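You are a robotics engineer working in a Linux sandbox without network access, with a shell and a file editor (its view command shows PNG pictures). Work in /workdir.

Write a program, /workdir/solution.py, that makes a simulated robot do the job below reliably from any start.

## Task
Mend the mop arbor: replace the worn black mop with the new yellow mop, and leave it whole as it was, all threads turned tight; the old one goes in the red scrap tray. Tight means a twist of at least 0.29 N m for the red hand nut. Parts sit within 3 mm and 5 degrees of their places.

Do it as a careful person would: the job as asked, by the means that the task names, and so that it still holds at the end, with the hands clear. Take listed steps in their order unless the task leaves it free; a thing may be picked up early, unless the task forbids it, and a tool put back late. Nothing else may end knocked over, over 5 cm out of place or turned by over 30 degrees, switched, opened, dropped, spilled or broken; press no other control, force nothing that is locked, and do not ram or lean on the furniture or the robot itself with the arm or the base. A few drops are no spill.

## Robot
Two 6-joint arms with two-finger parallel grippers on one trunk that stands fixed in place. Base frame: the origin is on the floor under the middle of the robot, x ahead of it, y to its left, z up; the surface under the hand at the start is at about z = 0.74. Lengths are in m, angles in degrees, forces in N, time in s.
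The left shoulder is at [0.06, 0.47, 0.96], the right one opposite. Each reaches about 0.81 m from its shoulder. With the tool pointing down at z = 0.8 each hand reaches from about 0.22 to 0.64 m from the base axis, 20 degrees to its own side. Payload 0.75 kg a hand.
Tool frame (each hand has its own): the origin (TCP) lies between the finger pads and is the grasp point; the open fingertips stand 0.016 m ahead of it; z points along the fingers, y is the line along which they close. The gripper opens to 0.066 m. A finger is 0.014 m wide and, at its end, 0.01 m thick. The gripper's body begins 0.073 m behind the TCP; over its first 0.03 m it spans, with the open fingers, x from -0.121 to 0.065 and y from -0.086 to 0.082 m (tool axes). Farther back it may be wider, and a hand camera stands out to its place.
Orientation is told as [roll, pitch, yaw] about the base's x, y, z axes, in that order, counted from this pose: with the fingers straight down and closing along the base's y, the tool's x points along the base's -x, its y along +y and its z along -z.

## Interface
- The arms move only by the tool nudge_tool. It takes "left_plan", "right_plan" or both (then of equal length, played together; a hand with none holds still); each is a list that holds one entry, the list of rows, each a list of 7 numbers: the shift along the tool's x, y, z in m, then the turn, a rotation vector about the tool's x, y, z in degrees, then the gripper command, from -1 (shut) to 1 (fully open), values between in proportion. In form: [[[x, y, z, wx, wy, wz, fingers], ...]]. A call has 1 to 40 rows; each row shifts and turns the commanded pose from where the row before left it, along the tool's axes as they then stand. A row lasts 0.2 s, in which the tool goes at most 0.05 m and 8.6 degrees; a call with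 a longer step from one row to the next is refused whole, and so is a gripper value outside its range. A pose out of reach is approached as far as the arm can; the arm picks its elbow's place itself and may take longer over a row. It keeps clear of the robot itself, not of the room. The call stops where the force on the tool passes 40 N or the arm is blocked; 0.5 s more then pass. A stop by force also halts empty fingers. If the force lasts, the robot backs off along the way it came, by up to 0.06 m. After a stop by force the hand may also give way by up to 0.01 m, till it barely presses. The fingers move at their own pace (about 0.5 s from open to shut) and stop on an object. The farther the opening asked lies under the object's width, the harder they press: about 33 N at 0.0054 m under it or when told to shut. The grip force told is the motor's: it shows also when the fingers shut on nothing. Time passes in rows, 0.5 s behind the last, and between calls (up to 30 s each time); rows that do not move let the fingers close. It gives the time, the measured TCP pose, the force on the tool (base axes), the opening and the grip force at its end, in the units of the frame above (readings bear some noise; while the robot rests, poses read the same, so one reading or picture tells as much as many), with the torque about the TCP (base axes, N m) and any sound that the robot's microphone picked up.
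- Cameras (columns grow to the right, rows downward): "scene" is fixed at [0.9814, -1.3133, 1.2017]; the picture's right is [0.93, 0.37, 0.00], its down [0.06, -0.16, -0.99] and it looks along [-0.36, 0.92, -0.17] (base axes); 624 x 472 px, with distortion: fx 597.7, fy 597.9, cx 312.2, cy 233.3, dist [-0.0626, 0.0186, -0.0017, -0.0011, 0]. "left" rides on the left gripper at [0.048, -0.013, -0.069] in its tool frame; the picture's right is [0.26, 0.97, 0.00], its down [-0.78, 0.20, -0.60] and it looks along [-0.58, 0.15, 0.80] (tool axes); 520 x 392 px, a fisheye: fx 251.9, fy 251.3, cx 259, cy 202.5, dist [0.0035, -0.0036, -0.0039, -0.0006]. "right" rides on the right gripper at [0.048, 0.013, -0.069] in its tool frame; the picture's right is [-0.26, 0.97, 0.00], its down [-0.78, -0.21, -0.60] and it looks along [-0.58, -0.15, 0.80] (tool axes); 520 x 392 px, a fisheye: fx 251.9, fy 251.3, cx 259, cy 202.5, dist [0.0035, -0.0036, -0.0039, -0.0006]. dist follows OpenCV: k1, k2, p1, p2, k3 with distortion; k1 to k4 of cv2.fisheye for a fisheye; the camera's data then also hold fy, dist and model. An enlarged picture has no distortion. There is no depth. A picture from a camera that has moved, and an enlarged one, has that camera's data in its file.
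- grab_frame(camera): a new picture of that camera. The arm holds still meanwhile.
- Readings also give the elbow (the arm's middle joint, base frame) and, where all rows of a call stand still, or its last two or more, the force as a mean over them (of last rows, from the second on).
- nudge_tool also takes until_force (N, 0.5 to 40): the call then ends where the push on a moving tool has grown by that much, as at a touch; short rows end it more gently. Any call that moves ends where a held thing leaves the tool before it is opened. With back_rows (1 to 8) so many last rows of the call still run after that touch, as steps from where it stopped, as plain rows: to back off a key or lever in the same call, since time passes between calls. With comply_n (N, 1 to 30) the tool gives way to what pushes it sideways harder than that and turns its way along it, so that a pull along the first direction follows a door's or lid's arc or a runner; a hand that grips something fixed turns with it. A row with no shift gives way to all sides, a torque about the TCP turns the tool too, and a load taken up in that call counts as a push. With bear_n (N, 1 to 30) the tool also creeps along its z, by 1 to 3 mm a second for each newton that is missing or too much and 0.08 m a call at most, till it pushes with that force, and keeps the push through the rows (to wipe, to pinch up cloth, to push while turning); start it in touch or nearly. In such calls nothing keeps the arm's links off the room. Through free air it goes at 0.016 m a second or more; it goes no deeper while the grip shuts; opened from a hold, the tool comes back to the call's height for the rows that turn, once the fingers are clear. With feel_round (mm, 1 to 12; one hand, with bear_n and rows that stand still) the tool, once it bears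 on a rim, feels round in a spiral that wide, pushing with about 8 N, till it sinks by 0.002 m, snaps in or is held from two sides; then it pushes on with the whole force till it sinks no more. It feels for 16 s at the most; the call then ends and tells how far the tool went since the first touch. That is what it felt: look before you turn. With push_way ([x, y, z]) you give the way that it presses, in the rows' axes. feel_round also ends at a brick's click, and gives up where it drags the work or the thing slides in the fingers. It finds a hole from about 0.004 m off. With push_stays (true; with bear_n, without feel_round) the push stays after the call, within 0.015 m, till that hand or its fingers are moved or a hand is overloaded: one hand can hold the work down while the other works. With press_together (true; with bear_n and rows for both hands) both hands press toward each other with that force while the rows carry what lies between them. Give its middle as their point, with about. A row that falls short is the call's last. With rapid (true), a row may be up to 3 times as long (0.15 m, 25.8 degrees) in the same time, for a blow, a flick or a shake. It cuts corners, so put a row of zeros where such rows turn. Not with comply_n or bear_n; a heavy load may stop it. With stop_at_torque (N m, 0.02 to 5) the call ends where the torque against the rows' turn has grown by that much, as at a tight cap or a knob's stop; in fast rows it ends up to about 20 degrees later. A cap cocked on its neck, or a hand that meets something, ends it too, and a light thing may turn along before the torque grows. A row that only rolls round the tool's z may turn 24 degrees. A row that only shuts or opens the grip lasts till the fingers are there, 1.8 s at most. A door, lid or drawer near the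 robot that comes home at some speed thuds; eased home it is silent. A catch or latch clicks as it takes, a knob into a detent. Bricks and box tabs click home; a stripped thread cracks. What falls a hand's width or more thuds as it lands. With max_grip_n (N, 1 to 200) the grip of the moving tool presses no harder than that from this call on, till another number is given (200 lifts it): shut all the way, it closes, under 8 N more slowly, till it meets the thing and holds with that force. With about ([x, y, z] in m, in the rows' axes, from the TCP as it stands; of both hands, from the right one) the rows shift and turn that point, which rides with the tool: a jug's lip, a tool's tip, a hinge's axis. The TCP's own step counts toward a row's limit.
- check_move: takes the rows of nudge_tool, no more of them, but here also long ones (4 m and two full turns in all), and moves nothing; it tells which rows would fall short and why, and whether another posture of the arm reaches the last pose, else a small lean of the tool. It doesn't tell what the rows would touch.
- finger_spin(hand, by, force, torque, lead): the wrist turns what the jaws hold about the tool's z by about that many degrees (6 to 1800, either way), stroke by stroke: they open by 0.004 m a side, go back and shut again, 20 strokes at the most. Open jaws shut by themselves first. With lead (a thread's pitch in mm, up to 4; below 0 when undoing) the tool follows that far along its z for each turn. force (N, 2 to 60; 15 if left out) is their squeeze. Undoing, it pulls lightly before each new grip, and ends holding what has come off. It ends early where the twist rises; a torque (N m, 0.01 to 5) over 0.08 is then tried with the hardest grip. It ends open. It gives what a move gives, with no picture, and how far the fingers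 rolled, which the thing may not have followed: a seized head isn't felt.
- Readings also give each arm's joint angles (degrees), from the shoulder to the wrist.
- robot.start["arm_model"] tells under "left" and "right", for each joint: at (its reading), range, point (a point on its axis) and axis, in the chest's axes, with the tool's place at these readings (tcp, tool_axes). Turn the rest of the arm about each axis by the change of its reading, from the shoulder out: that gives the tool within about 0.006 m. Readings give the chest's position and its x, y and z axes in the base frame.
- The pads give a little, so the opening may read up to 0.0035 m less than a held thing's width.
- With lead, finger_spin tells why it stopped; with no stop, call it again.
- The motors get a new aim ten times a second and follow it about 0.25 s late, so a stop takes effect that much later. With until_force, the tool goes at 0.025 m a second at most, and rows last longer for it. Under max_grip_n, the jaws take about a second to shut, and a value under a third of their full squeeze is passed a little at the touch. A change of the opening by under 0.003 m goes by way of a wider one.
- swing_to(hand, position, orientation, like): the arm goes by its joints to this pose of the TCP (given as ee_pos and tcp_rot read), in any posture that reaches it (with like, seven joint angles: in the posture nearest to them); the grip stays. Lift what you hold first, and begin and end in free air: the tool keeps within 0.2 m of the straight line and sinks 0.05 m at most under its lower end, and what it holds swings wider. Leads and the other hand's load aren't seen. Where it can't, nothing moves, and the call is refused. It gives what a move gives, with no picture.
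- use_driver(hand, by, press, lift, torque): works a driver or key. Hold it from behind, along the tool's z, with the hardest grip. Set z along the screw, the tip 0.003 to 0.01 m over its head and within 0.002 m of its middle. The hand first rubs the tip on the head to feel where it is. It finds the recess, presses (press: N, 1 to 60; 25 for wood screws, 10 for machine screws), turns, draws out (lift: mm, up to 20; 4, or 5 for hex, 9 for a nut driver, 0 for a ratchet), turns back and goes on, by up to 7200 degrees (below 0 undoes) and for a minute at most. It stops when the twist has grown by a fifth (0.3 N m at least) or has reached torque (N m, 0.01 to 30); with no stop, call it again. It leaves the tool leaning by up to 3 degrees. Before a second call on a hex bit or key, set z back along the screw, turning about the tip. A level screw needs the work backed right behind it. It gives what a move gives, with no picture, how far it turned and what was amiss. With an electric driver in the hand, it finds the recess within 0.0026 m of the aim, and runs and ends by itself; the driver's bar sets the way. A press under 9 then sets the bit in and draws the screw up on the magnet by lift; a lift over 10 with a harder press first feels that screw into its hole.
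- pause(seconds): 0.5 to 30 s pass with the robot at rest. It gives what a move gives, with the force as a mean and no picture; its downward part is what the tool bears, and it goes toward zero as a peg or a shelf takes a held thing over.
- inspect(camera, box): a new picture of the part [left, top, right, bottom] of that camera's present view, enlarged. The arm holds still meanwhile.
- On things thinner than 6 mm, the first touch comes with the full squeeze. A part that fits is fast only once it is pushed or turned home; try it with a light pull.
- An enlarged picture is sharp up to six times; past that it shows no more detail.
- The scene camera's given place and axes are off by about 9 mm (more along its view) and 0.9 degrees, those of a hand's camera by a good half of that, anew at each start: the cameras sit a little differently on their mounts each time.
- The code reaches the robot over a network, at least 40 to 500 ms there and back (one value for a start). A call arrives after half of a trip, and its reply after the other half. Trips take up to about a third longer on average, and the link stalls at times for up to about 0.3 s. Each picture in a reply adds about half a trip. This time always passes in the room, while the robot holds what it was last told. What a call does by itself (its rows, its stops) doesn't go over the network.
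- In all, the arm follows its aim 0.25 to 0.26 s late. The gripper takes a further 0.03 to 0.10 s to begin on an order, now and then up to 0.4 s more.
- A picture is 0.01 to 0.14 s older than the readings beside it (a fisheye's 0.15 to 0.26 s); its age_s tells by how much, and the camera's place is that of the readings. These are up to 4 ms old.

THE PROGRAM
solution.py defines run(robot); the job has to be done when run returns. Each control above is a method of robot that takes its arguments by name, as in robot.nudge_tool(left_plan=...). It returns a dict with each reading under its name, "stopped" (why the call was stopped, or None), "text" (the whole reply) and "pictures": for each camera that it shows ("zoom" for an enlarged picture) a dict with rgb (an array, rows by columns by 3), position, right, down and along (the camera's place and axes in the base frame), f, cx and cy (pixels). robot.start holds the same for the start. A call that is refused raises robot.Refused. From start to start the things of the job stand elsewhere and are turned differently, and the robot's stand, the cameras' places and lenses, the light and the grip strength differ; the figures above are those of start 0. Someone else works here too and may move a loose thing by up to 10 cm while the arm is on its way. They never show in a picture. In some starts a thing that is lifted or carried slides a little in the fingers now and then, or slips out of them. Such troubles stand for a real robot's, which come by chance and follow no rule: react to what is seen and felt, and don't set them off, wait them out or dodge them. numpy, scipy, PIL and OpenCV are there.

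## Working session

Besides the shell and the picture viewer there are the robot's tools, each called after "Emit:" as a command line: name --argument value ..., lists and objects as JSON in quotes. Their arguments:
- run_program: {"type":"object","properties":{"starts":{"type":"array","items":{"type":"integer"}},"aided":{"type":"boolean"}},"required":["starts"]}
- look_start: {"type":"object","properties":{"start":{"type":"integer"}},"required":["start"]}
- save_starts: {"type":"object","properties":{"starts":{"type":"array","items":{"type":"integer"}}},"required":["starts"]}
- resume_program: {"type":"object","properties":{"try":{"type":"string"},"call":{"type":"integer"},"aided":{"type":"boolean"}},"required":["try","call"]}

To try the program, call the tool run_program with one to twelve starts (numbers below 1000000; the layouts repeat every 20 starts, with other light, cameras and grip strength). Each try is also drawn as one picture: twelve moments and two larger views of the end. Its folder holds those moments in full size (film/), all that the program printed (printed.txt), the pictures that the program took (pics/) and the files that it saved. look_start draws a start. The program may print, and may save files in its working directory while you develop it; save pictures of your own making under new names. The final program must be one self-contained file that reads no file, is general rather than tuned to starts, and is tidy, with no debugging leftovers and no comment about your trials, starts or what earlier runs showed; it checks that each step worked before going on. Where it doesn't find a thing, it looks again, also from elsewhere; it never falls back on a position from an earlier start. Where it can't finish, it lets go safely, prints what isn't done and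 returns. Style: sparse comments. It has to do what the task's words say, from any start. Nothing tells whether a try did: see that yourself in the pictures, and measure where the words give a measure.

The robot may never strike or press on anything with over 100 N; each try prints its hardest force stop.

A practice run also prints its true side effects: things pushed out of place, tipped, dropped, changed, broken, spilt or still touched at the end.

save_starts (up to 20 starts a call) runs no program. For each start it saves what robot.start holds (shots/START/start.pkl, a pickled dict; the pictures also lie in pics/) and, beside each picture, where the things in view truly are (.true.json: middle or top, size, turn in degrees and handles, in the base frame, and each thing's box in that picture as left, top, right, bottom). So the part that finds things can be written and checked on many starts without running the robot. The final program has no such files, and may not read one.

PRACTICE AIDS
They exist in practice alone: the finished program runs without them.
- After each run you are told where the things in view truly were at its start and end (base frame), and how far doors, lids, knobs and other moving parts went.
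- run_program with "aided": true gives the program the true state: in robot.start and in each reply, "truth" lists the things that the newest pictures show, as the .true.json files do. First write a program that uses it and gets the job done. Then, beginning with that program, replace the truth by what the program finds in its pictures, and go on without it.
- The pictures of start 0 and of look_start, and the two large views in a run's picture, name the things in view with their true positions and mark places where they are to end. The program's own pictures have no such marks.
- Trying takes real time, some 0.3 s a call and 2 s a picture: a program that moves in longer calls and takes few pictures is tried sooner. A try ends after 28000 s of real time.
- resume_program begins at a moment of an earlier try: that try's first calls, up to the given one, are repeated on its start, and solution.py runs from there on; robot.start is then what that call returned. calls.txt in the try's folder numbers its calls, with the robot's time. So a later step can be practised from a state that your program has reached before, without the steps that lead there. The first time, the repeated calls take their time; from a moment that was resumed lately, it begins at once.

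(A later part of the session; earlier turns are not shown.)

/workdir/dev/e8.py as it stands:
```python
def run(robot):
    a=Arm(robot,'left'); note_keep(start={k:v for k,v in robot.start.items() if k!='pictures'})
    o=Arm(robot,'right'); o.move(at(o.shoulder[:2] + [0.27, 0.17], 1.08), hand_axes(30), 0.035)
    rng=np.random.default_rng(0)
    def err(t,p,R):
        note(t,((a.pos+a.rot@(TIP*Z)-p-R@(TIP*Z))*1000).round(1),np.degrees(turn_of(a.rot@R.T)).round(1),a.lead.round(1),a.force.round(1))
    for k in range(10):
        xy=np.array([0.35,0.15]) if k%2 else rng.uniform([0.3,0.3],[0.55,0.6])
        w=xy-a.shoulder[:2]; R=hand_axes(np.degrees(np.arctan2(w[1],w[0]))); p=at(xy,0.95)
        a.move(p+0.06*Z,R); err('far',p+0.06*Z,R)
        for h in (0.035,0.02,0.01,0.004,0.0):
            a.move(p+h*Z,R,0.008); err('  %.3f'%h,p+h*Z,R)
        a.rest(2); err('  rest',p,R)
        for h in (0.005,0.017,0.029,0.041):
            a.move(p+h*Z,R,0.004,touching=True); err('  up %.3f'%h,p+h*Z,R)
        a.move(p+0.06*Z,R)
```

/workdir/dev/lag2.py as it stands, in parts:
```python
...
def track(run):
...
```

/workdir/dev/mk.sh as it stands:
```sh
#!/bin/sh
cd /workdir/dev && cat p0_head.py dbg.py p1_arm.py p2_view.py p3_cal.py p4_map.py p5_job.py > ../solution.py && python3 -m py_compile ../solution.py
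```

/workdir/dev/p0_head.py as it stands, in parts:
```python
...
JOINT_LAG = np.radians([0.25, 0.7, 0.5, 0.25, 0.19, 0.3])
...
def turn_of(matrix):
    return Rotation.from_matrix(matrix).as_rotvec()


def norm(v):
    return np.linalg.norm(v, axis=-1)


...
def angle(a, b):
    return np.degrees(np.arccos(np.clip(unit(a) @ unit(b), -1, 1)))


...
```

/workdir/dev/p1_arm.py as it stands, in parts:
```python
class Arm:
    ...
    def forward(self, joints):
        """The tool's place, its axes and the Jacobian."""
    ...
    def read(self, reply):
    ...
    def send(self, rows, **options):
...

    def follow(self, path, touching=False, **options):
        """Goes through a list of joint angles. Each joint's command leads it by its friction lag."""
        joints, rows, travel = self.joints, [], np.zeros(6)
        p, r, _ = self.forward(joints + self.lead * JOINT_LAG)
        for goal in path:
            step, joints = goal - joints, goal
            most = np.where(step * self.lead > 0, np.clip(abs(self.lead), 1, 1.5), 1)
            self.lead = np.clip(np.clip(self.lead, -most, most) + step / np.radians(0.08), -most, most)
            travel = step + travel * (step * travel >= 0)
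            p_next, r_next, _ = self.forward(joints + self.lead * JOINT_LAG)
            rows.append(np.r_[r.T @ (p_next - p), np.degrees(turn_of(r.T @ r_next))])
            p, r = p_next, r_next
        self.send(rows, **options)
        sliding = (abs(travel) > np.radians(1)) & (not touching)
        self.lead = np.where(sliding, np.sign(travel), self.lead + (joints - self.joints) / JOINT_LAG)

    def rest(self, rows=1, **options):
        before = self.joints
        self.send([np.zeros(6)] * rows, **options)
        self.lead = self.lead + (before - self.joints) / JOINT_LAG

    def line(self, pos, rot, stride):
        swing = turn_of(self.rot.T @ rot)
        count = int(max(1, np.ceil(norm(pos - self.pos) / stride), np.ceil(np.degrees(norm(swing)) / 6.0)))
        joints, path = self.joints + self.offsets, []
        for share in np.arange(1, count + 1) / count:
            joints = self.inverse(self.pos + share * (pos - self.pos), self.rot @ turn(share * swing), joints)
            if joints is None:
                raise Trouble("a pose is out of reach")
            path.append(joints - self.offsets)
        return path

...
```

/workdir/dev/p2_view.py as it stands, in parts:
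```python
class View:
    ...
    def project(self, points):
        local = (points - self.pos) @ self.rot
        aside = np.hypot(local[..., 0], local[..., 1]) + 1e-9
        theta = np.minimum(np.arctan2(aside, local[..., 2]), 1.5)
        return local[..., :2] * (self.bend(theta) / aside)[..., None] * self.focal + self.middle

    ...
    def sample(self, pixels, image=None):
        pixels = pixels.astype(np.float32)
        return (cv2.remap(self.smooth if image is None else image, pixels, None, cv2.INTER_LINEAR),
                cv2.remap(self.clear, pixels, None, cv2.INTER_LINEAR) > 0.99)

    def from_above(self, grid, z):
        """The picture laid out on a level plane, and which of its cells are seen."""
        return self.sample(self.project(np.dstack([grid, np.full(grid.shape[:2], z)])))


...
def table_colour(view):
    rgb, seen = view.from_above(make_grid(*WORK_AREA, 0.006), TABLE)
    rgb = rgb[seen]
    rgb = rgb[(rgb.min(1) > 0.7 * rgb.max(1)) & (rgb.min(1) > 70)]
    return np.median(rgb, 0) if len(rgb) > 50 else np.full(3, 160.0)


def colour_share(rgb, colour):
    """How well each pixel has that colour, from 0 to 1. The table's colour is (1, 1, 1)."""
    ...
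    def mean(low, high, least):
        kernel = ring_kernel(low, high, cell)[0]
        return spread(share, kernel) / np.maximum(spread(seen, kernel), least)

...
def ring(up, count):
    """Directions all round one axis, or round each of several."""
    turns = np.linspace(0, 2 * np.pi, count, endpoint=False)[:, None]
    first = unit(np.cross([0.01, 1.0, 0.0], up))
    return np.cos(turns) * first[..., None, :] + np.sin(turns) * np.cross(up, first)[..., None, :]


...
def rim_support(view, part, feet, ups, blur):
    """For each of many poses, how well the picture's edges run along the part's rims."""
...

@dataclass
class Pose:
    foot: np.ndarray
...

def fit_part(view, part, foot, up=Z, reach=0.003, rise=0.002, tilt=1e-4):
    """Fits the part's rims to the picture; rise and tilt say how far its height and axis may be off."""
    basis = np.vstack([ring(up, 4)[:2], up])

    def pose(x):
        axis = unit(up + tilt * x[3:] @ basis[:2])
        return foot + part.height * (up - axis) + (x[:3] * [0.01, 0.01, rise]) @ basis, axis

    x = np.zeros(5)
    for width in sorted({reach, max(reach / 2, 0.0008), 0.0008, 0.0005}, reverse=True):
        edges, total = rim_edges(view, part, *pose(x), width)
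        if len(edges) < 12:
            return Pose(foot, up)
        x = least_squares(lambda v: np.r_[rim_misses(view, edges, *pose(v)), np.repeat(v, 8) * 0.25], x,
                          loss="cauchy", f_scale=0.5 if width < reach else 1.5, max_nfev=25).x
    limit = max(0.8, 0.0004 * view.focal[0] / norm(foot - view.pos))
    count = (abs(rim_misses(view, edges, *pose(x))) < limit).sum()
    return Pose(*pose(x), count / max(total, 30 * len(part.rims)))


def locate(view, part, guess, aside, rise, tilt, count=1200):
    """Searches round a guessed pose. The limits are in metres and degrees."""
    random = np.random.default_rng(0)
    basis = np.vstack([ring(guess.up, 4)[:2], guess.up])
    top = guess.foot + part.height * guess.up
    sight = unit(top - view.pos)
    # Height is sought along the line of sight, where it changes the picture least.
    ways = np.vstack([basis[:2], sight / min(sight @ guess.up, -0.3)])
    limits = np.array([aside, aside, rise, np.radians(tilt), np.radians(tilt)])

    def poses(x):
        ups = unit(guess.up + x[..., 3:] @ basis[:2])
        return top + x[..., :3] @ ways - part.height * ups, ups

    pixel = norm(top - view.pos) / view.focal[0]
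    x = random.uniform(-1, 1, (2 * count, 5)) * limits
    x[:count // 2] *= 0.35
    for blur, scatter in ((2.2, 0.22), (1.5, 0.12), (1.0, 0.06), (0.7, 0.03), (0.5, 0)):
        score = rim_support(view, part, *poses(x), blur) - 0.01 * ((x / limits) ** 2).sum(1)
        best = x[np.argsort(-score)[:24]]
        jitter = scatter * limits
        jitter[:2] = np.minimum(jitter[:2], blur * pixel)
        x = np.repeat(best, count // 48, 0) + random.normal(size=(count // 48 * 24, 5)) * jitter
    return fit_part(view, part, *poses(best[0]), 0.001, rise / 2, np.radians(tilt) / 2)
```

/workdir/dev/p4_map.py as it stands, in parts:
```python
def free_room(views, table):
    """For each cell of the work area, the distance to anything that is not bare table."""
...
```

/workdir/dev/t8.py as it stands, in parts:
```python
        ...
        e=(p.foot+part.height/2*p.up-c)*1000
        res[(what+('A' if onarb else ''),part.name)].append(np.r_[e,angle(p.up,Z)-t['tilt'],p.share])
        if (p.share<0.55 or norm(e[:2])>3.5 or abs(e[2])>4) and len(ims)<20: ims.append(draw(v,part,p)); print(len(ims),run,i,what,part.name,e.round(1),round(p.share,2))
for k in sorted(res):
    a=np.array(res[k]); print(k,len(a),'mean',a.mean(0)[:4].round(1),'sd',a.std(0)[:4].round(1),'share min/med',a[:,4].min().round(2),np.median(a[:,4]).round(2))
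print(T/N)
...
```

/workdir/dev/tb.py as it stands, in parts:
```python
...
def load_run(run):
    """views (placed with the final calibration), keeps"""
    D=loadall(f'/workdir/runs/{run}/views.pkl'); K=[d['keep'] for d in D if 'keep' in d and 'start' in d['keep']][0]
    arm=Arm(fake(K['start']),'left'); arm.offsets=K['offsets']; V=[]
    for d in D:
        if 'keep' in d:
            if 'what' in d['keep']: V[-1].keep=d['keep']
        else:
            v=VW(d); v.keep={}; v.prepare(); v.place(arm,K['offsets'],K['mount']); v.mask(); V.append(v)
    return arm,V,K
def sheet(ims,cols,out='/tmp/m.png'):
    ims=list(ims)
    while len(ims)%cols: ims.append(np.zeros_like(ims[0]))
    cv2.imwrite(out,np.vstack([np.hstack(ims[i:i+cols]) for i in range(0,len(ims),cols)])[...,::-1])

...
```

```bash
cd /workdir; head -48 runs/016_start5/out.txt; python3 - <<'E'
import re,numpy as np,collections
for s in (5,2):
    d=collections.defaultdict(list)
    for l in open(f'/workdir/runs/016_start{s}/out.txt'):
        t=l[:l.index('[')].strip(); v=[np.array(x.split(),float) for x in re.findall(r'\[(.*?)\]',l)]
        d[t].append(np.r_[v[0],v[1]])
    for t,a in d.items(): print(s,t,np.sqrt((np.array(a)**2).mean(0)).round(1),abs(np.array(a)).max(0).round(1))
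E
```

```text
far [-0.3  0.5 -3. ] [-0.2  0.4  0.2] [-1.   1.  -1.6 -0.7 -1.  -1. ] [-9.4  1.4 -3.5]
  0.035 [-0.7 -0.6 -1.5] [ 0.   0.5 -0.2] [ 0.8  0.6  1.  -1.4 -1.   0.6] [-0.2  0.4  3.6]
  0.020 [-0.8  0.  -1.9] [0.2 0.4 0.1] [-0.2  0.7  1.  -1.  -1.   0.4] [0.4 0.7 3.5]
  0.010 [ 0.3 -0.8 -1.6] [ 0.  -0.   0.2] [-1.4  0.8  1.   0.3 -1.  -1.9] [ 0.6 -0.1  4.5]
  0.004 [-0.9 -1.8 -1. ] [-0.4  0.3 -0.4] [-1.4  0.9  0.9 -1.8 -1.2  0.4] [ 0.9 -1.2  2.9]
  0.000 [-0.6 -0.6 -1. ] [-0.2  0.1 -0. ] [-1.4  0.9  0.7 -2.3 -0.8  1.3] [ 0.7 -0.7  3.3]
  rest [-0.7 -0.5 -1.3] [-0.2  0.1  0.1] [-1.4  0.9  0.6 -2.3 -0.5  1. ] [ 1.  -0.5  3.6]
  up 0.005 [-0.6  0.8 -0.2] [0.1 0.2 0.4] [-0.6 -1.  -1.  -1.1  0.1 -0.2] [-0.4 -0.2 -5.6]
  up 0.017 [-0.2 -0.1  0.1] [-0.1  0.1  0.1] [ 0.  -1.1 -0.9 -0.1  0.3 -1. ] [ 0.   0.4 -4.3]
  up 0.029 [-0.1 -0.2  0.8] [-0.1  0.1 -0. ] [ 0.7 -1.1 -0.6 -1.4 -0.4 -0.8] [ 1.1 -0.9 -4.8]
  up 0.041 [-0.5 -0.2  0.7] [-0.1  0.1 -0. ] [ 1.1 -1.1 -0.8 -1.8 -0.2  0.3] [ 0.4  0.1 -4.6]
far [-1.  -1.4 -1.1] [ 0.5 -0.2 -0.1] [ 1.   1.  -1.   2.3  1.  -2.4] [-6.8  7.4 -3.2]
  0.035 [1.8 1.1 0.4] [ 0.2 -0.2  0. ] [-0.5  0.9  1.   2.7 -1.  -1.3] [-0.2 -0.7  3. ]
  0.020 [ 2.2  1.2 -0.8] [ 0.2 -0.2  0. ] [ 1.6  0.8  1.   2.7 -1.   0. ] [ 1.1 -0.2  4.1]
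  0.010 [ 1.4  1.7 -1.2] [ 0.3 -0.2  0.5] [ 2.1  0.9  1.   2.7 -1.  -0.5] [1.4 1.3 3.7]
  0.004 [ 0.5  1.6 -0.9] [ 0.1 -0.1  0.4] [ 2.1  1.2  0.3  1.9  0.2 -2. ] [ 0.8 -0.4  4.4]
  0.000 [ 0.9  1.1 -1. ] [ 0.1 -0.   0.3] [ 2.1  1.   0.8  1.9 -0.7 -2.2] [ 1.8 -0.5  3.5]
  rest [ 0.8  1.1 -1.3] [ 0.1 -0.   0.3] [ 2.   1.   0.7  1.9 -0.4 -2.2] [ 0.8 -0.5  3.4]
  up 0.005 [0.9 1.5 0.5] [0.4 0.1 0.2] [ 2.  -1.1 -0.5  2.3 -1.3 -2. ] [ 0.   0.9 -5.3]
  up 0.017 [1.1 1.3 0.2] [0.3 0.1 0.1] [ 2.2 -1.4 -0.4  1.9 -1.2 -1.4] [ 0.1  0.1 -4.3]
  up 0.029 [1.  1.1 1.5] [0.2 0.1 0.1] [ 2.1 -1.5 -0.2  1.9 -1.8 -0.5] [ 0.8  0.5 -4.3]
  up 0.041 [0.3 1.8 2.1] [ 0.1 -0.   0.1] [ 2.1 -1.2 -0.8  1.9 -1.2 -0.2] [ 0.8  0.  -4. ]
far [0.7 0.7 1.9] [-0.7 -0.6  0.5] [-1.  -1.   1.   0.7 -1.  -1. ] [ 5.6 -4.8  1.9]
  0.035 [-0.2  0.8 -2.8] [ 0.5  0.  -0.3] [ 0.3  1.   1.   0.7 -1.  -1. ] [1.6 0.6 4.8]
  0.020 [-0.5 -0.5  0.8] [ 0.2  0.1 -0.4] [-1.8  0.9  1.   1.4 -1.  -0.4] [-0.3 -1.6  4.2]
  0.010 [-0.6 -0.7 -0.6] [-0. -0.  0.] [-2.2  1.   1.   1.4 -1.   0.4] [ 0.9 -0.7  4. ]
  0.004 [-0.1 -0.6  0.3] [0.2 0.3 0. ] [-1.9  0.6  1.8  1.  -1.  -1.4] [ 0.6 -1.3  2.7]
  0.000 [ 0.2 -0.5 -0.7] [-0.  0.  0.] [-1.7  0.5  1.5  1.  -1.  -1.6] [ 0.6 -2.5  2.6]
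  rest [ 0.2 -0.4 -0.8] [-0. -0.  0.] [-1.7  0.5  1.4  1.  -0.9 -1.5] [ 1.5 -2.3  2.8]
  up 0.005 [ 0.8 -0.6  1.5] [-0.4 -0.4 -0.1] [-1.2 -0.6 -1.   0.5  2.1 -0.8] [-0.7 -1.3 -3.9]
  up 0.017 [0.7 0.4 2.1] [-0.3 -0.4  0. ] [ 0.3 -0.4 -1.  -0.8  2.   1.4] [ 0.5  0.7 -5.3]
  up 0.029 [0.7 0.9 2.3] [-0.3 -0.4  0.1] [ 1.8 -0.3 -1.1 -0.8  1.8  1.8] [ 1.2 -0.2 -5. ]
  up 0.041 [0.8 0.5 1.5] [-0.2 -0.5  0.1] [ 1.9 -0.5 -1.2 -0.4  2.6  1.4] [-0.1  1.4 -4.2]
far [-1.4 -0.  -1. ] [ 0.2 -0.1  0. ] [ 1.   1.  -1.   1.7  1.  -1. ] [-6.6  7.6 -2.8]
  0.035 [ 1.7 -0.3  0.8] [ 0.1 -0.  -0.2] [-0.6  0.6  1.   1.9 -1.  -0.1] [ 1.  -1.   3.7]
  0.020 [ 0.7  0.7 -2.6] [0.3 0.1 0.1] [ 0.8  0.6  1.   1.9 -1.   0.8] [ 1.7 -0.7  3. ]
  0.010 [ 1.1  0.2 -2.2] [0.4 0.1 0.1] [ 1.1  0.4  1.   2.3 -1.  -0.3] [ 0.6 -0.7  4. ]
  0.004 [ 0.7  0.6 -0.3] [ 0.3 -0.   0.1] [ 1.2 -1.2  1.4  2.3 -1.  -1.5] [ 5.  -5.6  1.4]
  0.000 [ 0.2  1.  -1.7] [ 0.1 -0.1 -0.3] [ 1.2 -0.5  0.6  2.3  0.8 -0.6] [ 5.4 -5.4  0.7]
  rest [ 0.1  1.  -1.7] [ 0.1 -0.1 -0.4] [ 1.2 -0.5  0.6  2.3  0.9 -0.3] [ 4.  -4.5  1.6]
  up 0.005 [ 0.6  0.7 -2.6] [ 0.2 -0.1  0. ] [ 1.3 -1.3 -1.5  2.3  2.7  0.9] [-0.3  0.1 -5.5]
  up 0.017 [ 1.2  0.  -0.7] [ 0.1 -0.   0. ] [ 1.6 -1.6 -1.   1.9  1.1  0.5] [ 0.8 -0.2 -5.1]
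  up 0.029 [ 0.1  1.  -0.1] [ 0.1 -0.   0. ] [ 1.7 -1.4 -1.2  1.9  0.8  1. ] [ 0.1  0.6 -5.4]
  up 0.041 [ 0.7  0.3 -0.1] [ 0.1 -0.1  0. ] [ 1.7 -1.5 -1.1  1.9  1.   1.1] [ 0.2  0.2 -5.5]
far [ 2.6 -0.1 -5.7] [-1.4  0.5  0.1] [-1.   1.  -1.  -3.3  1.   1. ] [-10.1  -2.2  -3.7]
  0.035 [ 0.5 -3.6 -0.2] [-1.  -0.3 -0.1] [ 1.1 -0.8  1.  -1.  -1.   1.7] [12.6  3.4  0.9]
  0.020 [ 1.6 -0.4  2.1] [ 0.1 -0.4 -0.2] [ 0.7  1.1  1.  -1.  -1.   1.8] [1.4 1.1 4.2]
  0.010 [-0.2  0.7  0. ] [ 0.3 -0.   0. ] [-0.7  1.2  1.   0.2 -1.   1. ] [0.5 1.2 3.5]
5 far [3.  1.3 3.9 1.2 0.4 0.5] [6.6 2.2 5.7 1.8 0.7 1. ]
5 0.035 [2.4 2.7 1.1 0.7 0.6 0.3] [4.4 5.  2.8 1.3 1.2 0.6]
5 0.020 [1.4 1.1 1.5 0.2 0.3 0.3] [3.1 2.7 2.6 0.5 0.5 0.7]
5 0.010 [1.2 1.4 1.1 0.3 0.2 0.3] [2.8 2.7 2.2 0.5 0.5 0.5]
5 0.004 [1.  1.4 0.8 0.3 0.2 0.3] [2.9 2.9 2.1 0.5 0.5 0.5]
5 0.000 [1.  1.2 0.9 0.2 0.2 0.3] [2.6 2.9 1.7 0.5 0.5 0.6]
5 rest [1.  1.1 1.3 0.2 0.2 0.3] [2.4 2.9 2.7 0.5 0.5 0.6]
5 up 0.005 [1.  1.2 1.3 0.3 0.3 0.3] [2.6 3.  2.6 0.6 0.5 0.6]
5 up 0.017 [1.  1.3 1.  0.3 0.2 0.3] [2.5 3.6 2.1 0.8 0.5 0.6]
5 up 0.029 [0.8 1.1 1.4 0.2 0.2 0.2] [2.1 2.8 2.3 0.5 0.5 0.6]
5 up 0.041 [1.1 1.1 1.6 0.2 0.4 0.2] [2.6 2.7 2.8 0.4 1.  0.6]
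2 far [1.7 1.5 4.5 1.1 0.6 0.3] [3.5 3.4 7.1 1.7 1.  0.5]
2 0.035 [1.8 2.6 1.3 0.7 0.3 0.4] [3.3 5.9 2.8 1.3 0.5 0.9]
2 0.020 [0.8 0.8 1.8 0.2 0.2 0.2] [2.2 1.5 3.5 0.4 0.4 0.5]
2 0.010 [1.  1.  0.8 0.2 0.1 0.1] [2.1 2.7 1.3 0.3 0.3 0.2]
2 0.004 [0.5 1.  1.9 0.2 0.1 0.1] [0.9 2.7 4.5 0.6 0.3 0.2]
2 0.000 [0.8 1.4 1.8 0.3 0.2 0.2] [1.1 3.3 3.6 0.6 0.6 0.5]
2 rest [0.7 1.3 2.1 0.3 0.2 0.2] [1.2 3.3 3.6 0.6 0.6 0.5]
2 up 0.005 [0.9 1.2 2.5 0.3 0.3 0.2] [1.8 2.7 4.9 0.9 0.7 0.4]
2 up 0.017 [0.7 0.7 1.8 0.3 0.3 0.2] [1.3 1.8 3.9 0.6 0.7 0.4]
2 up 0.029 [0.8 0.8 1.9 0.2 0.3 0.2] [1.8 1.6 3.3 0.5 0.6 0.4]
2 up 0.041 [0.9 0.6 2.  0.2 0.3 0.1] [1.8 1.1 4.1 0.4 0.7 0.3]
```

View /workdir/start0/pics/000_scene.png

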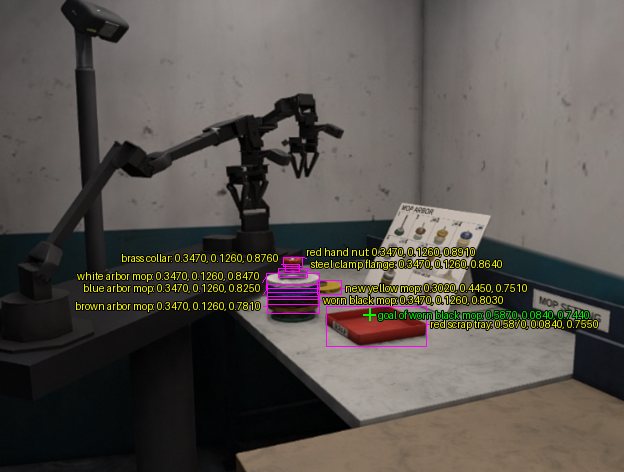

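```bash
cd /workdir/dev; cat > t10.py <<'E'
from lag2 import *
np.set_printoptions(precision=2,linewidth=200)
o=track('/workdir/runs/016_start5')
print('j0: dc dq e tau | j3: dc dq e tau | j1 ... ')
for i,x in enumerate(o[:50]):
    print('%2d'%i,' | '.join('%6.2f %6.2f %5.2f %5.2f'%(x[3][j],x[2][j],x[1][j],x[4][j]) for j in (0,3,4,1)))
E
OMP_NUM_THREADS=1 python3 t10.py
```

```text
j0: dc dq e tau | j3: dc dq e tau | j1 ... 
 0 -17.71 -17.67 -0.03  0.15 |   0.13   0.30 -0.17  0.09 |  -8.51  -8.52  0.01  2.04 |   5.46   4.96  0.50  1.14
 1   0.72   0.27  0.41 -0.14 |  -0.38  -0.20 -0.35 -0.02 |  -4.35  -4.02 -0.32  0.18 |   0.53   0.86  0.17 -1.37
 2  -0.23   0.02  0.16 -0.24 |  -0.10  -0.20 -0.25 -0.11 |  -3.02  -2.91 -0.43  0.05 |   0.63   0.53  0.27 -1.34
 3  -0.27   0.03 -0.14 -0.04 |   0.42   0.10  0.07 -0.07 |  -1.89  -2.14 -0.18  0.01 |   0.49   0.43  0.33 -1.71
 4  -0.11  -0.10 -0.15  0.31 |  -0.00   0.52 -0.45  0.15 |  -0.81  -0.77 -0.23 -0.13 |   0.32   0.26  0.39 -1.10
 5  -0.01  -0.01 -0.14  0.28 |  -0.44  -0.31 -0.58  0.17 |  -0.75  -0.83 -0.15 -0.02 |   0.22   0.17  0.45 -1.21
 6   0.00  -0.01 -0.13  0.21 |   0.00   0.00 -0.58  0.07 |   0.00  -0.06 -0.08 -0.06 |   0.00  -0.00  0.45 -1.32
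 7   0.17  -0.02  0.07  0.08 |  -0.00  -0.31 -0.27  0.12 |   1.31   1.19  0.03 -0.01 |  -1.68  -0.31 -0.92  2.22
 8   0.16   0.00  0.23 -0.23 |   0.45   0.21 -0.03 -0.12 |   2.13   2.10  0.06 -0.08 |  -0.62  -0.58 -0.95  1.66
 9   0.16   0.01  0.38  0.14 |  -0.32  -0.00 -0.35  0.07 |   2.14   2.28 -0.07 -0.40 |  -0.56  -0.53 -0.98  1.84
10   0.11   0.01  0.49 -0.12 |  -0.10  -0.00 -0.45 -0.12 |   2.16   2.12 -0.02 -0.25 |  -0.48  -0.51 -0.95  1.72
11   0.02   0.06  0.44 -0.48 |  -0.02  -0.20 -0.27 -0.26 |   3.47   3.34  0.10 -0.16 |  -0.50  -0.65 -0.80  1.78
12  35.26  35.66  0.04 -0.03 |   0.23  -0.40  0.36  0.03 |   1.76   1.82  0.04  1.90 |   6.01   4.84  0.37  0.79
13  -0.99  -0.59 -0.36  0.18 |   0.32   0.20  0.48  0.08 |  -5.01  -4.53 -0.44  0.03 |   0.39   0.45  0.31 -1.19
14   0.48  -0.05  0.17 -0.26 |  -0.01  -0.00  0.48 -0.18 |  -2.76  -2.86 -0.35 -0.06 |   0.56   0.63  0.25 -1.65
15   0.14   0.02  0.28 -0.75 |  -0.00  -0.00  0.47 -0.32 |  -1.66  -1.76 -0.25  0.09 |   0.44   0.36  0.32 -1.51
16  -0.00  -0.00  0.28 -0.26 |  -0.00   0.20  0.27 -0.06 |  -0.95  -1.18 -0.02 -0.10 |   0.29   0.10  0.51 -1.84
17  -0.00   0.01  0.28 -0.55 |  -0.00  -0.00  0.27 -0.11 |  -0.69  -0.52 -0.19 -0.18 |   0.31   0.39  0.43 -1.40
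18  -0.00   0.01  0.27 -0.17 |  -0.00  -0.00  0.27  0.06 |   0.00  -0.06 -0.14 -0.06 |   0.00   0.00  0.43 -1.37
19   0.01   0.01  0.27 -0.35 |  -0.00  -0.10  0.37 -0.14 |   1.24   1.43 -0.32  0.05 |  -1.77  -0.24 -1.10  2.21
20   0.01  -0.05  0.32 -0.08 |   0.00   0.10  0.27 -0.08 |   2.09   2.07 -0.29 -0.12 |  -0.64  -0.48 -1.26  1.74
21   0.01   0.03  0.30 -0.47 |   0.00   0.00  0.27 -0.18 |   2.12   2.23 -0.40 -0.16 |  -0.63  -0.56 -1.33  1.74
22   0.01  -0.00  0.31 -0.15 |   0.00   0.00  0.27 -0.17 |   2.15   2.03 -0.29 -0.20 |  -0.46  -0.66 -1.12  1.65
23   0.01   0.02  0.29 -0.13 |   0.00   0.00  0.27 -0.16 |   3.46   3.32 -0.14 -0.19 |  -0.23  -0.24 -1.11  2.11
24 -15.06 -14.61 -0.15  0.22 |   0.12   0.30  0.09  0.16 |  -6.57  -6.68 -0.03 -1.40 | -24.81 -25.46 -0.46 -0.13
25   0.81   0.50  0.16 -0.47 |  -0.62  -0.62  0.08 -0.17 |  -4.34  -4.58  0.21 -0.07 |   3.13   2.00  0.67 -1.30
26  -0.50   0.02 -0.37  0.37 |   0.50   0.31  0.27  0.24 |  -2.71  -2.35 -0.15  0.01 |   0.58   0.67  0.58 -1.12
27  -0.13  -0.03 -0.47  0.12 |   0.11   0.11  0.27  0.02 |  -2.35  -2.47 -0.03 -0.14 |   0.65   0.60  0.64 -1.11
28  -0.00  -0.06 -0.41  0.12 |  -0.11   0.00  0.16  0.16 |  -1.08  -0.59 -0.51 -0.11 |   0.42   0.71  0.35 -0.68
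29  -0.00  -0.05 -0.36  0.43 |  -0.00  -0.00  0.15  0.40 |  -1.29  -1.42 -0.37 -0.28 |   0.05   0.13  0.28 -0.71
30   0.00  -0.02 -0.34  0.20 |  -0.00  -0.00  0.15  0.30 |   0.00  -0.02 -0.35 -0.39 |  -0.00  -0.00  0.28 -0.75
31   0.00  -0.10 -0.23  0.33 |   0.00   0.11  0.05  0.24 |   1.51   0.94  0.21 -0.14 |  -1.53  -0.77 -0.48  1.06
32   0.33  -0.07  0.16 -0.17 |  -0.45  -0.11 -0.30 -0.14 |   2.48   2.50  0.19 -0.11 |  -0.83  -0.95 -0.35  1.48
33   0.31  -0.08  0.55 -0.08 |  -0.01  -0.00 -0.30 -0.06 |   2.37   2.41  0.15 -0.37 |  -0.73  -0.77 -0.31  1.37
34   0.13   0.12  0.55 -0.23 |  -0.00  -0.10 -0.20 -0.17 |   2.35   2.20  0.30  0.07 |  -0.63  -0.51 -0.43  1.12
35   0.01   0.42  0.14 -0.12 |   0.43   0.10  0.13 -0.03 |   3.70   3.78  0.22 -0.17 |  -0.80  -0.86 -0.38  1.34
36  14.30  14.32  0.12 -0.12 |  -0.07  -0.20  0.26 -0.03 |   6.12   5.88  0.46  1.90 |  26.23  25.15  0.71  0.61
37  -0.75  -0.33 -0.30 -0.08 |   0.15   0.10  0.31 -0.06 |  -4.79  -4.01 -0.32 -0.19 |   0.68   1.01  0.38 -1.47
38   0.38   0.02  0.07 -0.26 |  -0.00  -0.00  0.30 -0.12 |  -3.06  -3.12 -0.25 -0.24 |   0.55   0.55  0.38 -1.19
39   0.11   0.05  0.12 -0.02 |  -0.00  -0.10  0.40  0.09 |  -1.69  -1.62 -0.33 -0.08 |   0.44   0.55  0.27 -1.63
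40   0.02   0.00  0.14 -0.05 |   0.01  -0.00  0.41  0.04 |  -1.12  -0.90 -0.55 -1.33 |  -1.11   0.03 -0.87 -0.48
41   0.02   0.00  0.16 -0.31 |  -0.00  -0.00  0.41 -0.02 |  -0.91  -1.26 -0.19 -1.42 |   0.55   0.01 -0.34 -0.28
42   0.00   0.01  0.15 -0.09 |  -0.00  -0.00  0.41  0.04 |   0.00  -0.01 -0.19 -1.10 |   0.00  -0.01 -0.32 -0.63
43   0.01  -0.01  0.17  0.20 |   0.01   0.00  0.42 -0.07 |   1.24   0.90  0.15 -0.06 |  -0.60  -0.03 -0.90  2.26
44   0.03  -0.05  0.25 -0.15 |   0.00   0.10  0.31 -0.17 |   2.18   2.50 -0.16 -0.25 |  -0.75  -0.48 -1.16  2.10
45   0.06   0.02  0.29 -0.11 |   0.00   0.00  0.31 -0.21 |   2.03   2.09 -0.22 -0.06 |  -0.65  -0.77 -1.04  2.19
46   0.00   0.00  0.29 -0.05 |   0.00   0.00  0.31 -0.13 |   2.13   2.10 -0.20 -0.12 |  -0.34  -0.27 -1.10  2.25
47   0.01  -0.02  0.32 -0.28 |   0.00   0.00  0.31 -0.21 |   3.45   3.49 -0.24  0.08 |  -0.51  -0.57 -1.04  2.03
48 -61.49 -61.39  0.22 -0.01 |   0.47   1.30 -0.51 -0.16 |   2.53   2.65 -0.36  1.95 |   7.02   6.15 -0.17  1.13
49   1.00   0.45  0.76 -0.17 |  -0.78  -0.19 -1.10  0.00 |  -5.29  -5.14 -0.51 -2.45 |  -2.16  -0.95 -1.39  0.07
```

```bash
cd /workdir/dev; python3 - <<'E'
s=open('p1_arm.py').read()
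a=s.index("    def follow(self"); b=s.index("    def line(self")
s=s[:a]+'''    def follow(self, path, touching=False, **options):
        """Goes through a list of joint angles. Each joint's command leads it by its friction lag."""
        joints, rows, travel = self.joints, [], np.zeros(6)
        p, r, _ = self.forward(joints + self.lead * JOINT_LAG)
        for goal in path:
            step, joints = goal - joints, goal
            self.lead = np.clip(np.clip(self.lead, -1, 1) + step / np.radians(0.08), -1, 1)
            travel = step + travel * (step * travel >= 0)
            p_next, r_next, _ = self.forward(joints + self.lead * JOINT_LAG)
            rows.append(np.r_[r.T @ (p_next - p), np.degrees(turn_of(r.T @ r_next))])
            p, r = p_next, r_next
        self.send(rows, **options)
        self.lead = self.lead + (joints - self.joints) / JOINT_LAG
        if not touching:
            self.lead = np.where(abs(travel) > np.radians(1), np.sign(travel), np.clip(self.lead, -1, 1))
            self.lead[0] *= 0.3 if abs(travel[0]) > np.radians(5) else 1

    def rest(self, rows=1, **options):
        before = self.joints
        self.send([np.zeros(6)] * rows, **options)
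        self.lead = self.lead + (before - self.joints) / JOINT_LAG

'''+s[b:]
open('p1_arm.py','w').write(s)
E
cat p0_head.py dbg.py p1_arm.py e8.py > ../solution.py
cat > st.py <<'E'
import re,sys,numpy as np,collections
d=collections.defaultdict(list)
for r in sys.argv[1:]:
    for l in open(f'/workdir/runs/{r}/out.txt'):
        t=l[:l.index('[')].strip(); v=[np.array(x.split(),float) for x in re.findall(r'\[(.*?)\]',l)]
        d[t].append(np.r_[v[0],v[1]])
for t,a in d.items(): print(t,np.mean(a,0)[2].round(1),np.sqrt((np.array(a)**2).mean(0)).round(1),abs(np.array(a)).max(0).round(1))
E
```

```text
(no output)
```

Emit:
run_program --starts '[5,2]' --aided true

```text
start 5: the program ran to its end; ended at 160 s after 121 calls; force stops 0; side effects: none; picture: runs/017_start5/film.png
truly, at the start (base frame, m): brown arbor mop middle [0.347, 0.126, 0.781], turned -45.0 degrees; new yellow mop middle [0.313, 0.351, 0.751], turned -74.0 degrees; blue arbor mop middle [0.347, 0.126, 0.825], turned -45.0 degrees; white arbor mop middle [0.347, 0.126, 0.847], turned -45.0 degrees; steel clamp flange middle [0.347, 0.126, 0.864], turned -45.0 degrees; brass collar middle [0.347, 0.126, 0.876], turned -45.0 degrees; red hand nut middle [0.347, 0.126, 0.891], turned -45.0 degrees; worn black mop middle [0.347, 0.126, 0.803], turned -45.0 degrees; red scrap tray top [0.587, 0.084, 0.744], turned -45.0 degrees; leaflet middle [0.665, 0.445, 0.873], turned -44.0 degrees; red scrap tray middle [0.587, 0.084, 0.755], turned -45.0 degrees
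truly, at the end (base frame, m): brown arbor mop middle [0.347, 0.126, 0.781], turned -45.0 degrees; new yellow mop middle [0.313, 0.351, 0.751], turned -74.0 degrees; blue arbor mop middle [0.347, 0.126, 0.825], turned -45.0 degrees; white arbor mop middle [0.347, 0.126, 0.847], turned -45.0 degrees; steel clamp flange middle [0.347, 0.126, 0.864], turned -45.0 degrees; brass collar middle [0.347, 0.126, 0.876], turned -45.0 degrees; red hand nut middle [0.347, 0.126, 0.891], turned -45.0 degrees; worn black mop middle [0.347, 0.126, 0.803], turned -45.0 degrees; red scrap tray top [0.587, 0.084, 0.744], turned -45.0 degrees; red scrap tray middle [0.587, 0.084, 0.755], turned -45.0 degrees

start 2: the program ran to its end; ended at 180 s after 121 calls; force stops 0; side effects: none; picture: runs/017_start2/film.png
truly, at the start (base frame, m): brown arbor mop middle [0.347, 0.126, 0.781], turned -45.0 degrees; new yellow mop middle [0.305, 0.416, 0.751], turned -149.0 degrees; blue arbor mop middle [0.347, 0.126, 0.825], turned -45.0 degrees; white arbor mop middle [0.347, 0.126, 0.847], turned -45.0 degrees; steel clamp flange middle [0.347, 0.126, 0.864], turned -45.0 degrees; brass collar middle [0.347, 0.126, 0.876], turned -45.0 degrees; red hand nut middle [0.347, 0.126, 0.891], turned -45.0 degrees; worn black mop middle [0.347, 0.126, 0.803], turned -45.0 degrees; red scrap tray top [0.587, 0.084, 0.744], turned -45.0 degrees; leaflet middle [0.658, 0.448, 0.873], turned -44.0 degrees; red scrap tray middle [0.587, 0.084, 0.755], turned -45.0 degrees
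truly, at the end (base frame, m): brown arbor mop middle [0.347, 0.126, 0.781], turned -45.0 degrees; new yellow mop middle [0.305, 0.416, 0.751], turned -149.0 degrees; blue arbor mop middle [0.347, 0.126, 0.825], turned -45.0 degrees; white arbor mop middle [0.347, 0.126, 0.847], turned -45.0 degrees; steel clamp flange middle [0.347, 0.126, 0.864], turned -45.0 degrees; brass collar middle [0.347, 0.126, 0.876], turned -45.0 degrees; red hand nut middle [0.347, 0.126, 0.891], turned -45.0 degrees; worn black mop middle [0.347, 0.126, 0.803], turned -45.0 degrees; red scrap tray top [0.587, 0.084, 0.744], turned -45.0 degrees; red scrap tray middle [0.587, 0.084, 0.755], turned -45.0 degrees
```

```bash
cd /workdir/dev; python3 st.py 017_start5 017_start2
```

```text
far -3.7 [1.2 1.6 4.7 1.2 0.5 0.2] [2.8 3.8 8.5 1.8 0.9 0.4]
0.035 -0.7 [0.7 0.9 1.2 0.2 0.3 0.3] [1.4 2.1 2.7 0.5 0.7 0.5]
0.020 -0.6 [0.7 0.6 1.6 0.1 0.2 0.2] [1.8 1.1 3.7 0.3 0.4 0.4]
0.010 -0.6 [0.7 0.8 1.1 0.1 0.2 0.1] [1.7 2.1 2.4 0.4 0.4 0.3]
0.004 -1.0 [0.6 1.  1.4 0.2 0.2 0.2] [1.4 2.2 3.6 0.3 0.6 0.5]
0.000 -1.0 [0.5 1.  1.2 0.3 0.2 0.2] [1.  2.  2.3 0.5 0.3 0.4]
rest -1.6 [0.7 1.  1.9 0.3 0.2 0.1] [2.1 2.3 4.2 0.7 0.7 0.4]
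up 0.005 -0.5 [0.9 0.9 1.  0.2 0.2 0.2] [1.7 1.5 2.3 0.4 0.4 0.3]
up 0.017 -0.5 [0.9 0.8 1.1 0.2 0.2 0.1] [1.8 1.5 2.1 0.4 0.7 0.3]
up 0.029 -0.5 [0.8 0.8 1.1 0.2 0.2 0.2] [2.1 1.8 2.4 0.4 0.4 0.3]
up 0.041 -0.4 [0.8 0.7 1.1 0.2 0.2 0.1] [2.2 1.5 2.8 0.3 0.4 0.3]
```

```bash
cd /workdir/dev; python3 - <<'E'
s=open('p2_view.py').read()
a=s.index("@dataclass\nclass Pose"); b=s.index("def fit_part")
s=s[:a]+'''def tint(view, part, shares, feet, ups):
    """For each of many poses, how much of the part's top has its colour."""
    inner, outer, level = part.band
    radii = np.tile(np.linspace(inner, outer, 5)[1:-1], 12)[:, None]
    found, seen = view.sample(view.project(feet[:, None] + radii * ring(ups, 36) + level * ups[:, None]), shares)
    return (found * seen).sum(1) / np.maximum(seen.sum(1), 6)


@dataclass
class Pose:
    """Where a part is. Share and tint say how much of its rims and its colour a picture showed there."""
    foot: np.ndarray
    up: np.ndarray
    share: float = 0.0
    tint: float = 1.0

    @property
    def good(self):
        return self.share > 0.42 and self.tint > 0.4

    @property
    def tilt(self):
        return angle(self.up, Z)


'''+s[b:]
s=s.replace('''    pixel = norm(top - view.pos) / view.focal[0]
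''','''    shares = colour_share(view.smooth / view.white, part.colour).astype(np.float32)
    pixel = norm(top - view.pos) / view.focal[0]
''')
s=s.replace("score = rim_support(view, part, *poses(x), blur) - 0.01 * ((x / limits) ** 2).sum(1)","score = rim_support(view, part, *poses(x), blur) + 0.3 * tint(view, part, shares, *poses(x))\n        score -= 0.01 * ((x / limits) ** 2).sum(1)")
s=s.replace("    return fit_part(view, part, *poses(best[0]), 0.001, rise / 2, np.radians(tilt) / 2)","    pose = fit_part(view, part, *poses(best[0]), 0.001, rise / 2, np.radians(tilt) / 2)\n    pose.tint = tint(view, part, shares, pose.foot[None], pose.up[None])[0]\n    return pose\n\n")
open('p2_view.py','w').write(s)
s=open('tb.py').read()
s=s.replace("    return arm,V,K\ndef sheet","    w=np.median([table_colour(v) for v in V[:5]],0)\n    for v in V: v.white=w\n    return arm,V,K\ndef sheet")
open('tb.py','w').write(s)
s=open('t8.py').read()
s=s.replace("p.share])","p.share,p.tint])").replace("np.median(a[:,4]).round(2))","np.median(a[:,4]).round(2),'tint',a[:,5].min().round(2),np.median(a[:,5]).round(2))").replace("p.share<0.55 or","p.share<0.5 or p.tint<0.5 or").replace("round(p.share,2))","round(p.share,2),round(p.tint,2))")
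open('t8.py','w').write(s)
E
OMP_NUM_THREADS=1 python3 t8.py 013_start8 014_start3 014_start5 014_start0 014_start4 014_start7 014_start1
```

```text
1 013_start8 13 placed hand nut [-0.2 -1.1 -4. ] 0.93 1.0
('down', 'blue mop') 5 mean [-0.8 -0.2  0.   0.4] sd [1.1 0.6 0.7 0.2] share min/med 0.85 0.93 tint 0.96 1.0
('down', 'clamp flange') 7 mean [-0.2 -0.1 -0.9  0.4] sd [0.7 0.7 0.9 0.2] share min/med 0.78 0.8 tint 1.0 1.0
('down', 'collar') 7 mean [-0.4  0.  -0.7  0.9] sd [1.  0.7 0.9 0.4] share min/med 0.88 0.92 tint 1.0 1.0
('down', 'hand nut') 6 mean [-0.1 -0.1 -1.1  0.6] sd [0.9 0.9 1.3 0.3] share min/med 0.81 0.9 tint 0.97 0.97
('down', 'white mop') 7 mean [-0.3  0.3 -0.4  0.3] sd [0.4 0.9 0.8 0.1] share min/med 0.81 0.87 tint 1.0 1.0
('down', 'yellow mop') 7 mean [-0.4 -0.1  0.3  0.3] sd [0.3 0.5 0.3 0.2] share min/med 0.89 0.89 tint 0.93 0.97
('downA', 'black mop') 6 mean [-0.4  0.6 -0.2  0.3] sd [0.3 0.4 0.1 0.1] share min/med 0.53 0.6 tint 0.83 0.84
('downA', 'blue mop') 6 mean [ 0.3  0.2 -0.3  0.4] sd [0.3 0.5 0.2 0.3] share min/med 0.63 0.75 tint 0.97 1.0
('downA', 'clamp flange') 6 mean [-0.   0.1 -0.2  0.5] sd [0.3 0.2 0.3 0.2] share min/med 0.63 0.67 tint 1.0 1.0
('downA', 'collar') 7 mean [-0.   0.1 -0.2  2.3] sd [0.2 0.2 0.2 0.4] share min/med 0.69 0.92 tint 0.82 1.0
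('downA', 'white mop') 6 mean [-0.2  0.2 -0.   0.3] sd [0.3 0.3 0.1 0.2] share min/med 0.68 0.73 tint 0.79 0.86
('held', 'black mop') 12 mean [-0.2  0.6 -0.4 -0. ] sd [0.6 0.7 1.  0.5] share min/med 0.73 0.79 tint 0.7 0.81
('held', 'blue mop') 24 mean [-0.1 -0.   0.1  0.2] sd [0.8 0.5 0.6 0.3] share min/med 0.75 0.86 tint 0.96 1.0
('held', 'clamp flange') 27 mean [ 0.1 -0.  -0.3  0.2] sd [0.7 0.5 0.8 0.5] share min/med 0.64 0.79 tint 1.0 1.0
('held', 'collar') 27 mean [ 0.1 -0.1 -0.3  0.5] sd [0.9 0.6 0.7 0.8] share min/med 0.85 0.93 tint 0.92 1.0
('held', 'hand nut') 25 mean [ 0.1  0.  -0.3  0.6] sd [0.9 0.6 1.1 1.1] share min/med 0.66 0.88 tint 0.84 0.92
('held', 'white mop') 27 mean [-0.1  0.1 -0.2  0. ] sd [0.7 0.5 0.7 0.3] share min/med 0.72 0.82 tint 0.87 0.99
('held', 'yellow mop') 14 mean [ 0.1 -0.1  0.2  0.1] sd [0.7 0.3 0.3 0.4] share min/med 0.81 0.86 tint 0.91 0.97
('hover', 'blue mop') 6 mean [-0.8 -0.2  0.   0.4] sd [0.9 0.6 0.6 0.2] share min/med 0.87 0.9 tint 0.98 1.0
('hover', 'clamp flange') 7 mean [-0.1  0.  -1.3  0.6] sd [0.7 0.5 0.8 0.4] share min/med 0.78 0.83 tint 1.0 1.0
('hover', 'collar') 7 mean [-0.3 -0.1 -0.9  1.1] sd [0.9 0.8 0.9 0.4] share min/med 0.88 0.93 tint 0.89 1.0
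('hover', 'hand nut') 6 mean [-0.1 -0.2 -1.6  0.9] sd [0.9 0.8 1.2 0.4] share min/med 0.88 0.96 tint 1.0 1.0
('hover', 'white mop') 7 mean [-0.2  0.2 -0.5  0.2] sd [0.4 0.8 0.8 0.1] share min/med 0.85 0.89 tint 1.0 1.0
('hover', 'yellow mop') 7 mean [-0.3 -0.1  0.4  0.3] sd [0.3 0.4 0.3 0.1] share min/med 0.85 0.88 tint 1.0 1.0
('hoverA', 'black mop') 6 mean [-0.5  0.7 -0.2  0.5] sd [0.2 0.2 0.2 0.1] share min/med 0.55 0.65 tint 0.62 0.74
('hoverA', 'blue mop') 6 mean [ 0.5  0.  -0.3  0.6] sd [0.4 0.3 0.2 0.3] share min/med 0.78 0.8 tint 1.0 1.0
('hoverA', 'clamp flange') 6 mean [ 0.5 -0.1  0.   2.1] sd [0.3 0.2 0.2 0.7] share min/med 0.62 0.63 tint 1.0 1.0
('hoverA', 'collar') 7 mean [-0.  -0.1  0.5  1.1] sd [0.2 0.2 0.3 0.4] share min/med 0.71 0.8 tint 0.77 0.98
('hoverA', 'white mop') 6 mean [-0.5  0.5 -0.3  1. ] sd [0.3 0.3 0.3 0.4] share min/med 0.68 0.73 tint 0.91 0.95
('placed', 'black mop') 6 mean [-0.4  0.6 -0.9  0.4] sd [0.7 0.9 0.8 0.1] share min/med 0.85 0.88 tint 0.79 0.82
('placed', 'blue mop') 7 mean [-0.6 -0.1  0.3  0.4] sd [0.9 0.6 0.6 0.2] share min/med 0.87 0.89 tint 1.0 1.0
('placed', 'clamp flange') 7 mean [-0.  -0.  -1.3  0.6] sd [0.6 0.7 0.7 0.5] share min/med 0.76 0.83 tint 1.0 1.0
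('placed', 'collar') 7 mean [-0.2 -0.1 -0.7  1.1] sd [0.9 0.8 0.9 0.3] share min/med 0.89 0.94 tint 0.95 1.0
('placed', 'hand nut') 6 mean [ 0.2 -0.1 -1.6  0.6] sd [0.9 0.9 1.2 0.2] share min/med 0.91 0.96 tint 0.99 1.0
('placed', 'white mop') 7 mean [-0.3  0.2 -0.4  0.2] sd [0.4 0.8 0.8 0.1] share min/med 0.86 0.9 tint 1.0 1.0
('seatedA', 'blue mop') 5 mean [ 0.5 -0.1 -0.5  1. ] sd [0.4 0.3 0.2 0.3] share min/med 0.8 0.84 tint 1.0 1.0
('seatedA', 'clamp flange') 4 mean [ 0.7  0.2 -0.4  2.5] sd [0.5 0.3 0.6 0.4] share min/med 0.62 0.64 tint 1.0 1.0
('seatedA', 'collar') 4 mean [-0.1  0.7 -0.5  1.4] sd [0.7 1.2 1.1 0.7] share min/med 0.53 0.8 tint 0.88 0.95
('seatedA', 'white mop') 5 mean [-0.1  0.5 -0.4  1.3] sd [0.4 0.3 0.3 0.4] share min/med 0.73 0.76 tint 0.94 0.97
('seatedA', 'yellow mop') 6 mean [ 1.  -0.2 -0.1  1.9] sd [0.5 0.3 0.4 0.3] share min/med 0.81 0.93 tint 0.99 1.0
0.3077793927073809
```

```bash
cd /workdir/dev; cat > t11.py <<'E'
from tb import *
ims=[]
for run in sys.argv[1:]:
    arm,V,K=load_run(run); V=V[:11]
    g,room=free_room(V,K['table'])
    acc=0;w=0
    for v in V:
        rgb,seen=v.from_above(g,K['table']); k=seen*((v.pos[2]-0.74)/norm(np.dstack([g,np.full(seen.shape,0.74)])-v.pos))**4
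        acc=acc+rgb*k[...,None]; w=w+k
    im=(acc/np.maximum(w,1e-6)[...,None]).astype(np.uint8); im2=im.copy(); im2[room==0]=im2[room==0]//2+[120,0,120]
    ims+=[cv2.resize(x[::-1,::-1],None,fx=1.4,fy=1.4) for x in (im,im2)]
sheet(ims,4)
E
OMP_NUM_THREADS=1 python3 t11.py 013_start8 014_start3 014_start5 014_start0 014_start4 014_start7
```

```text
(no output)
```

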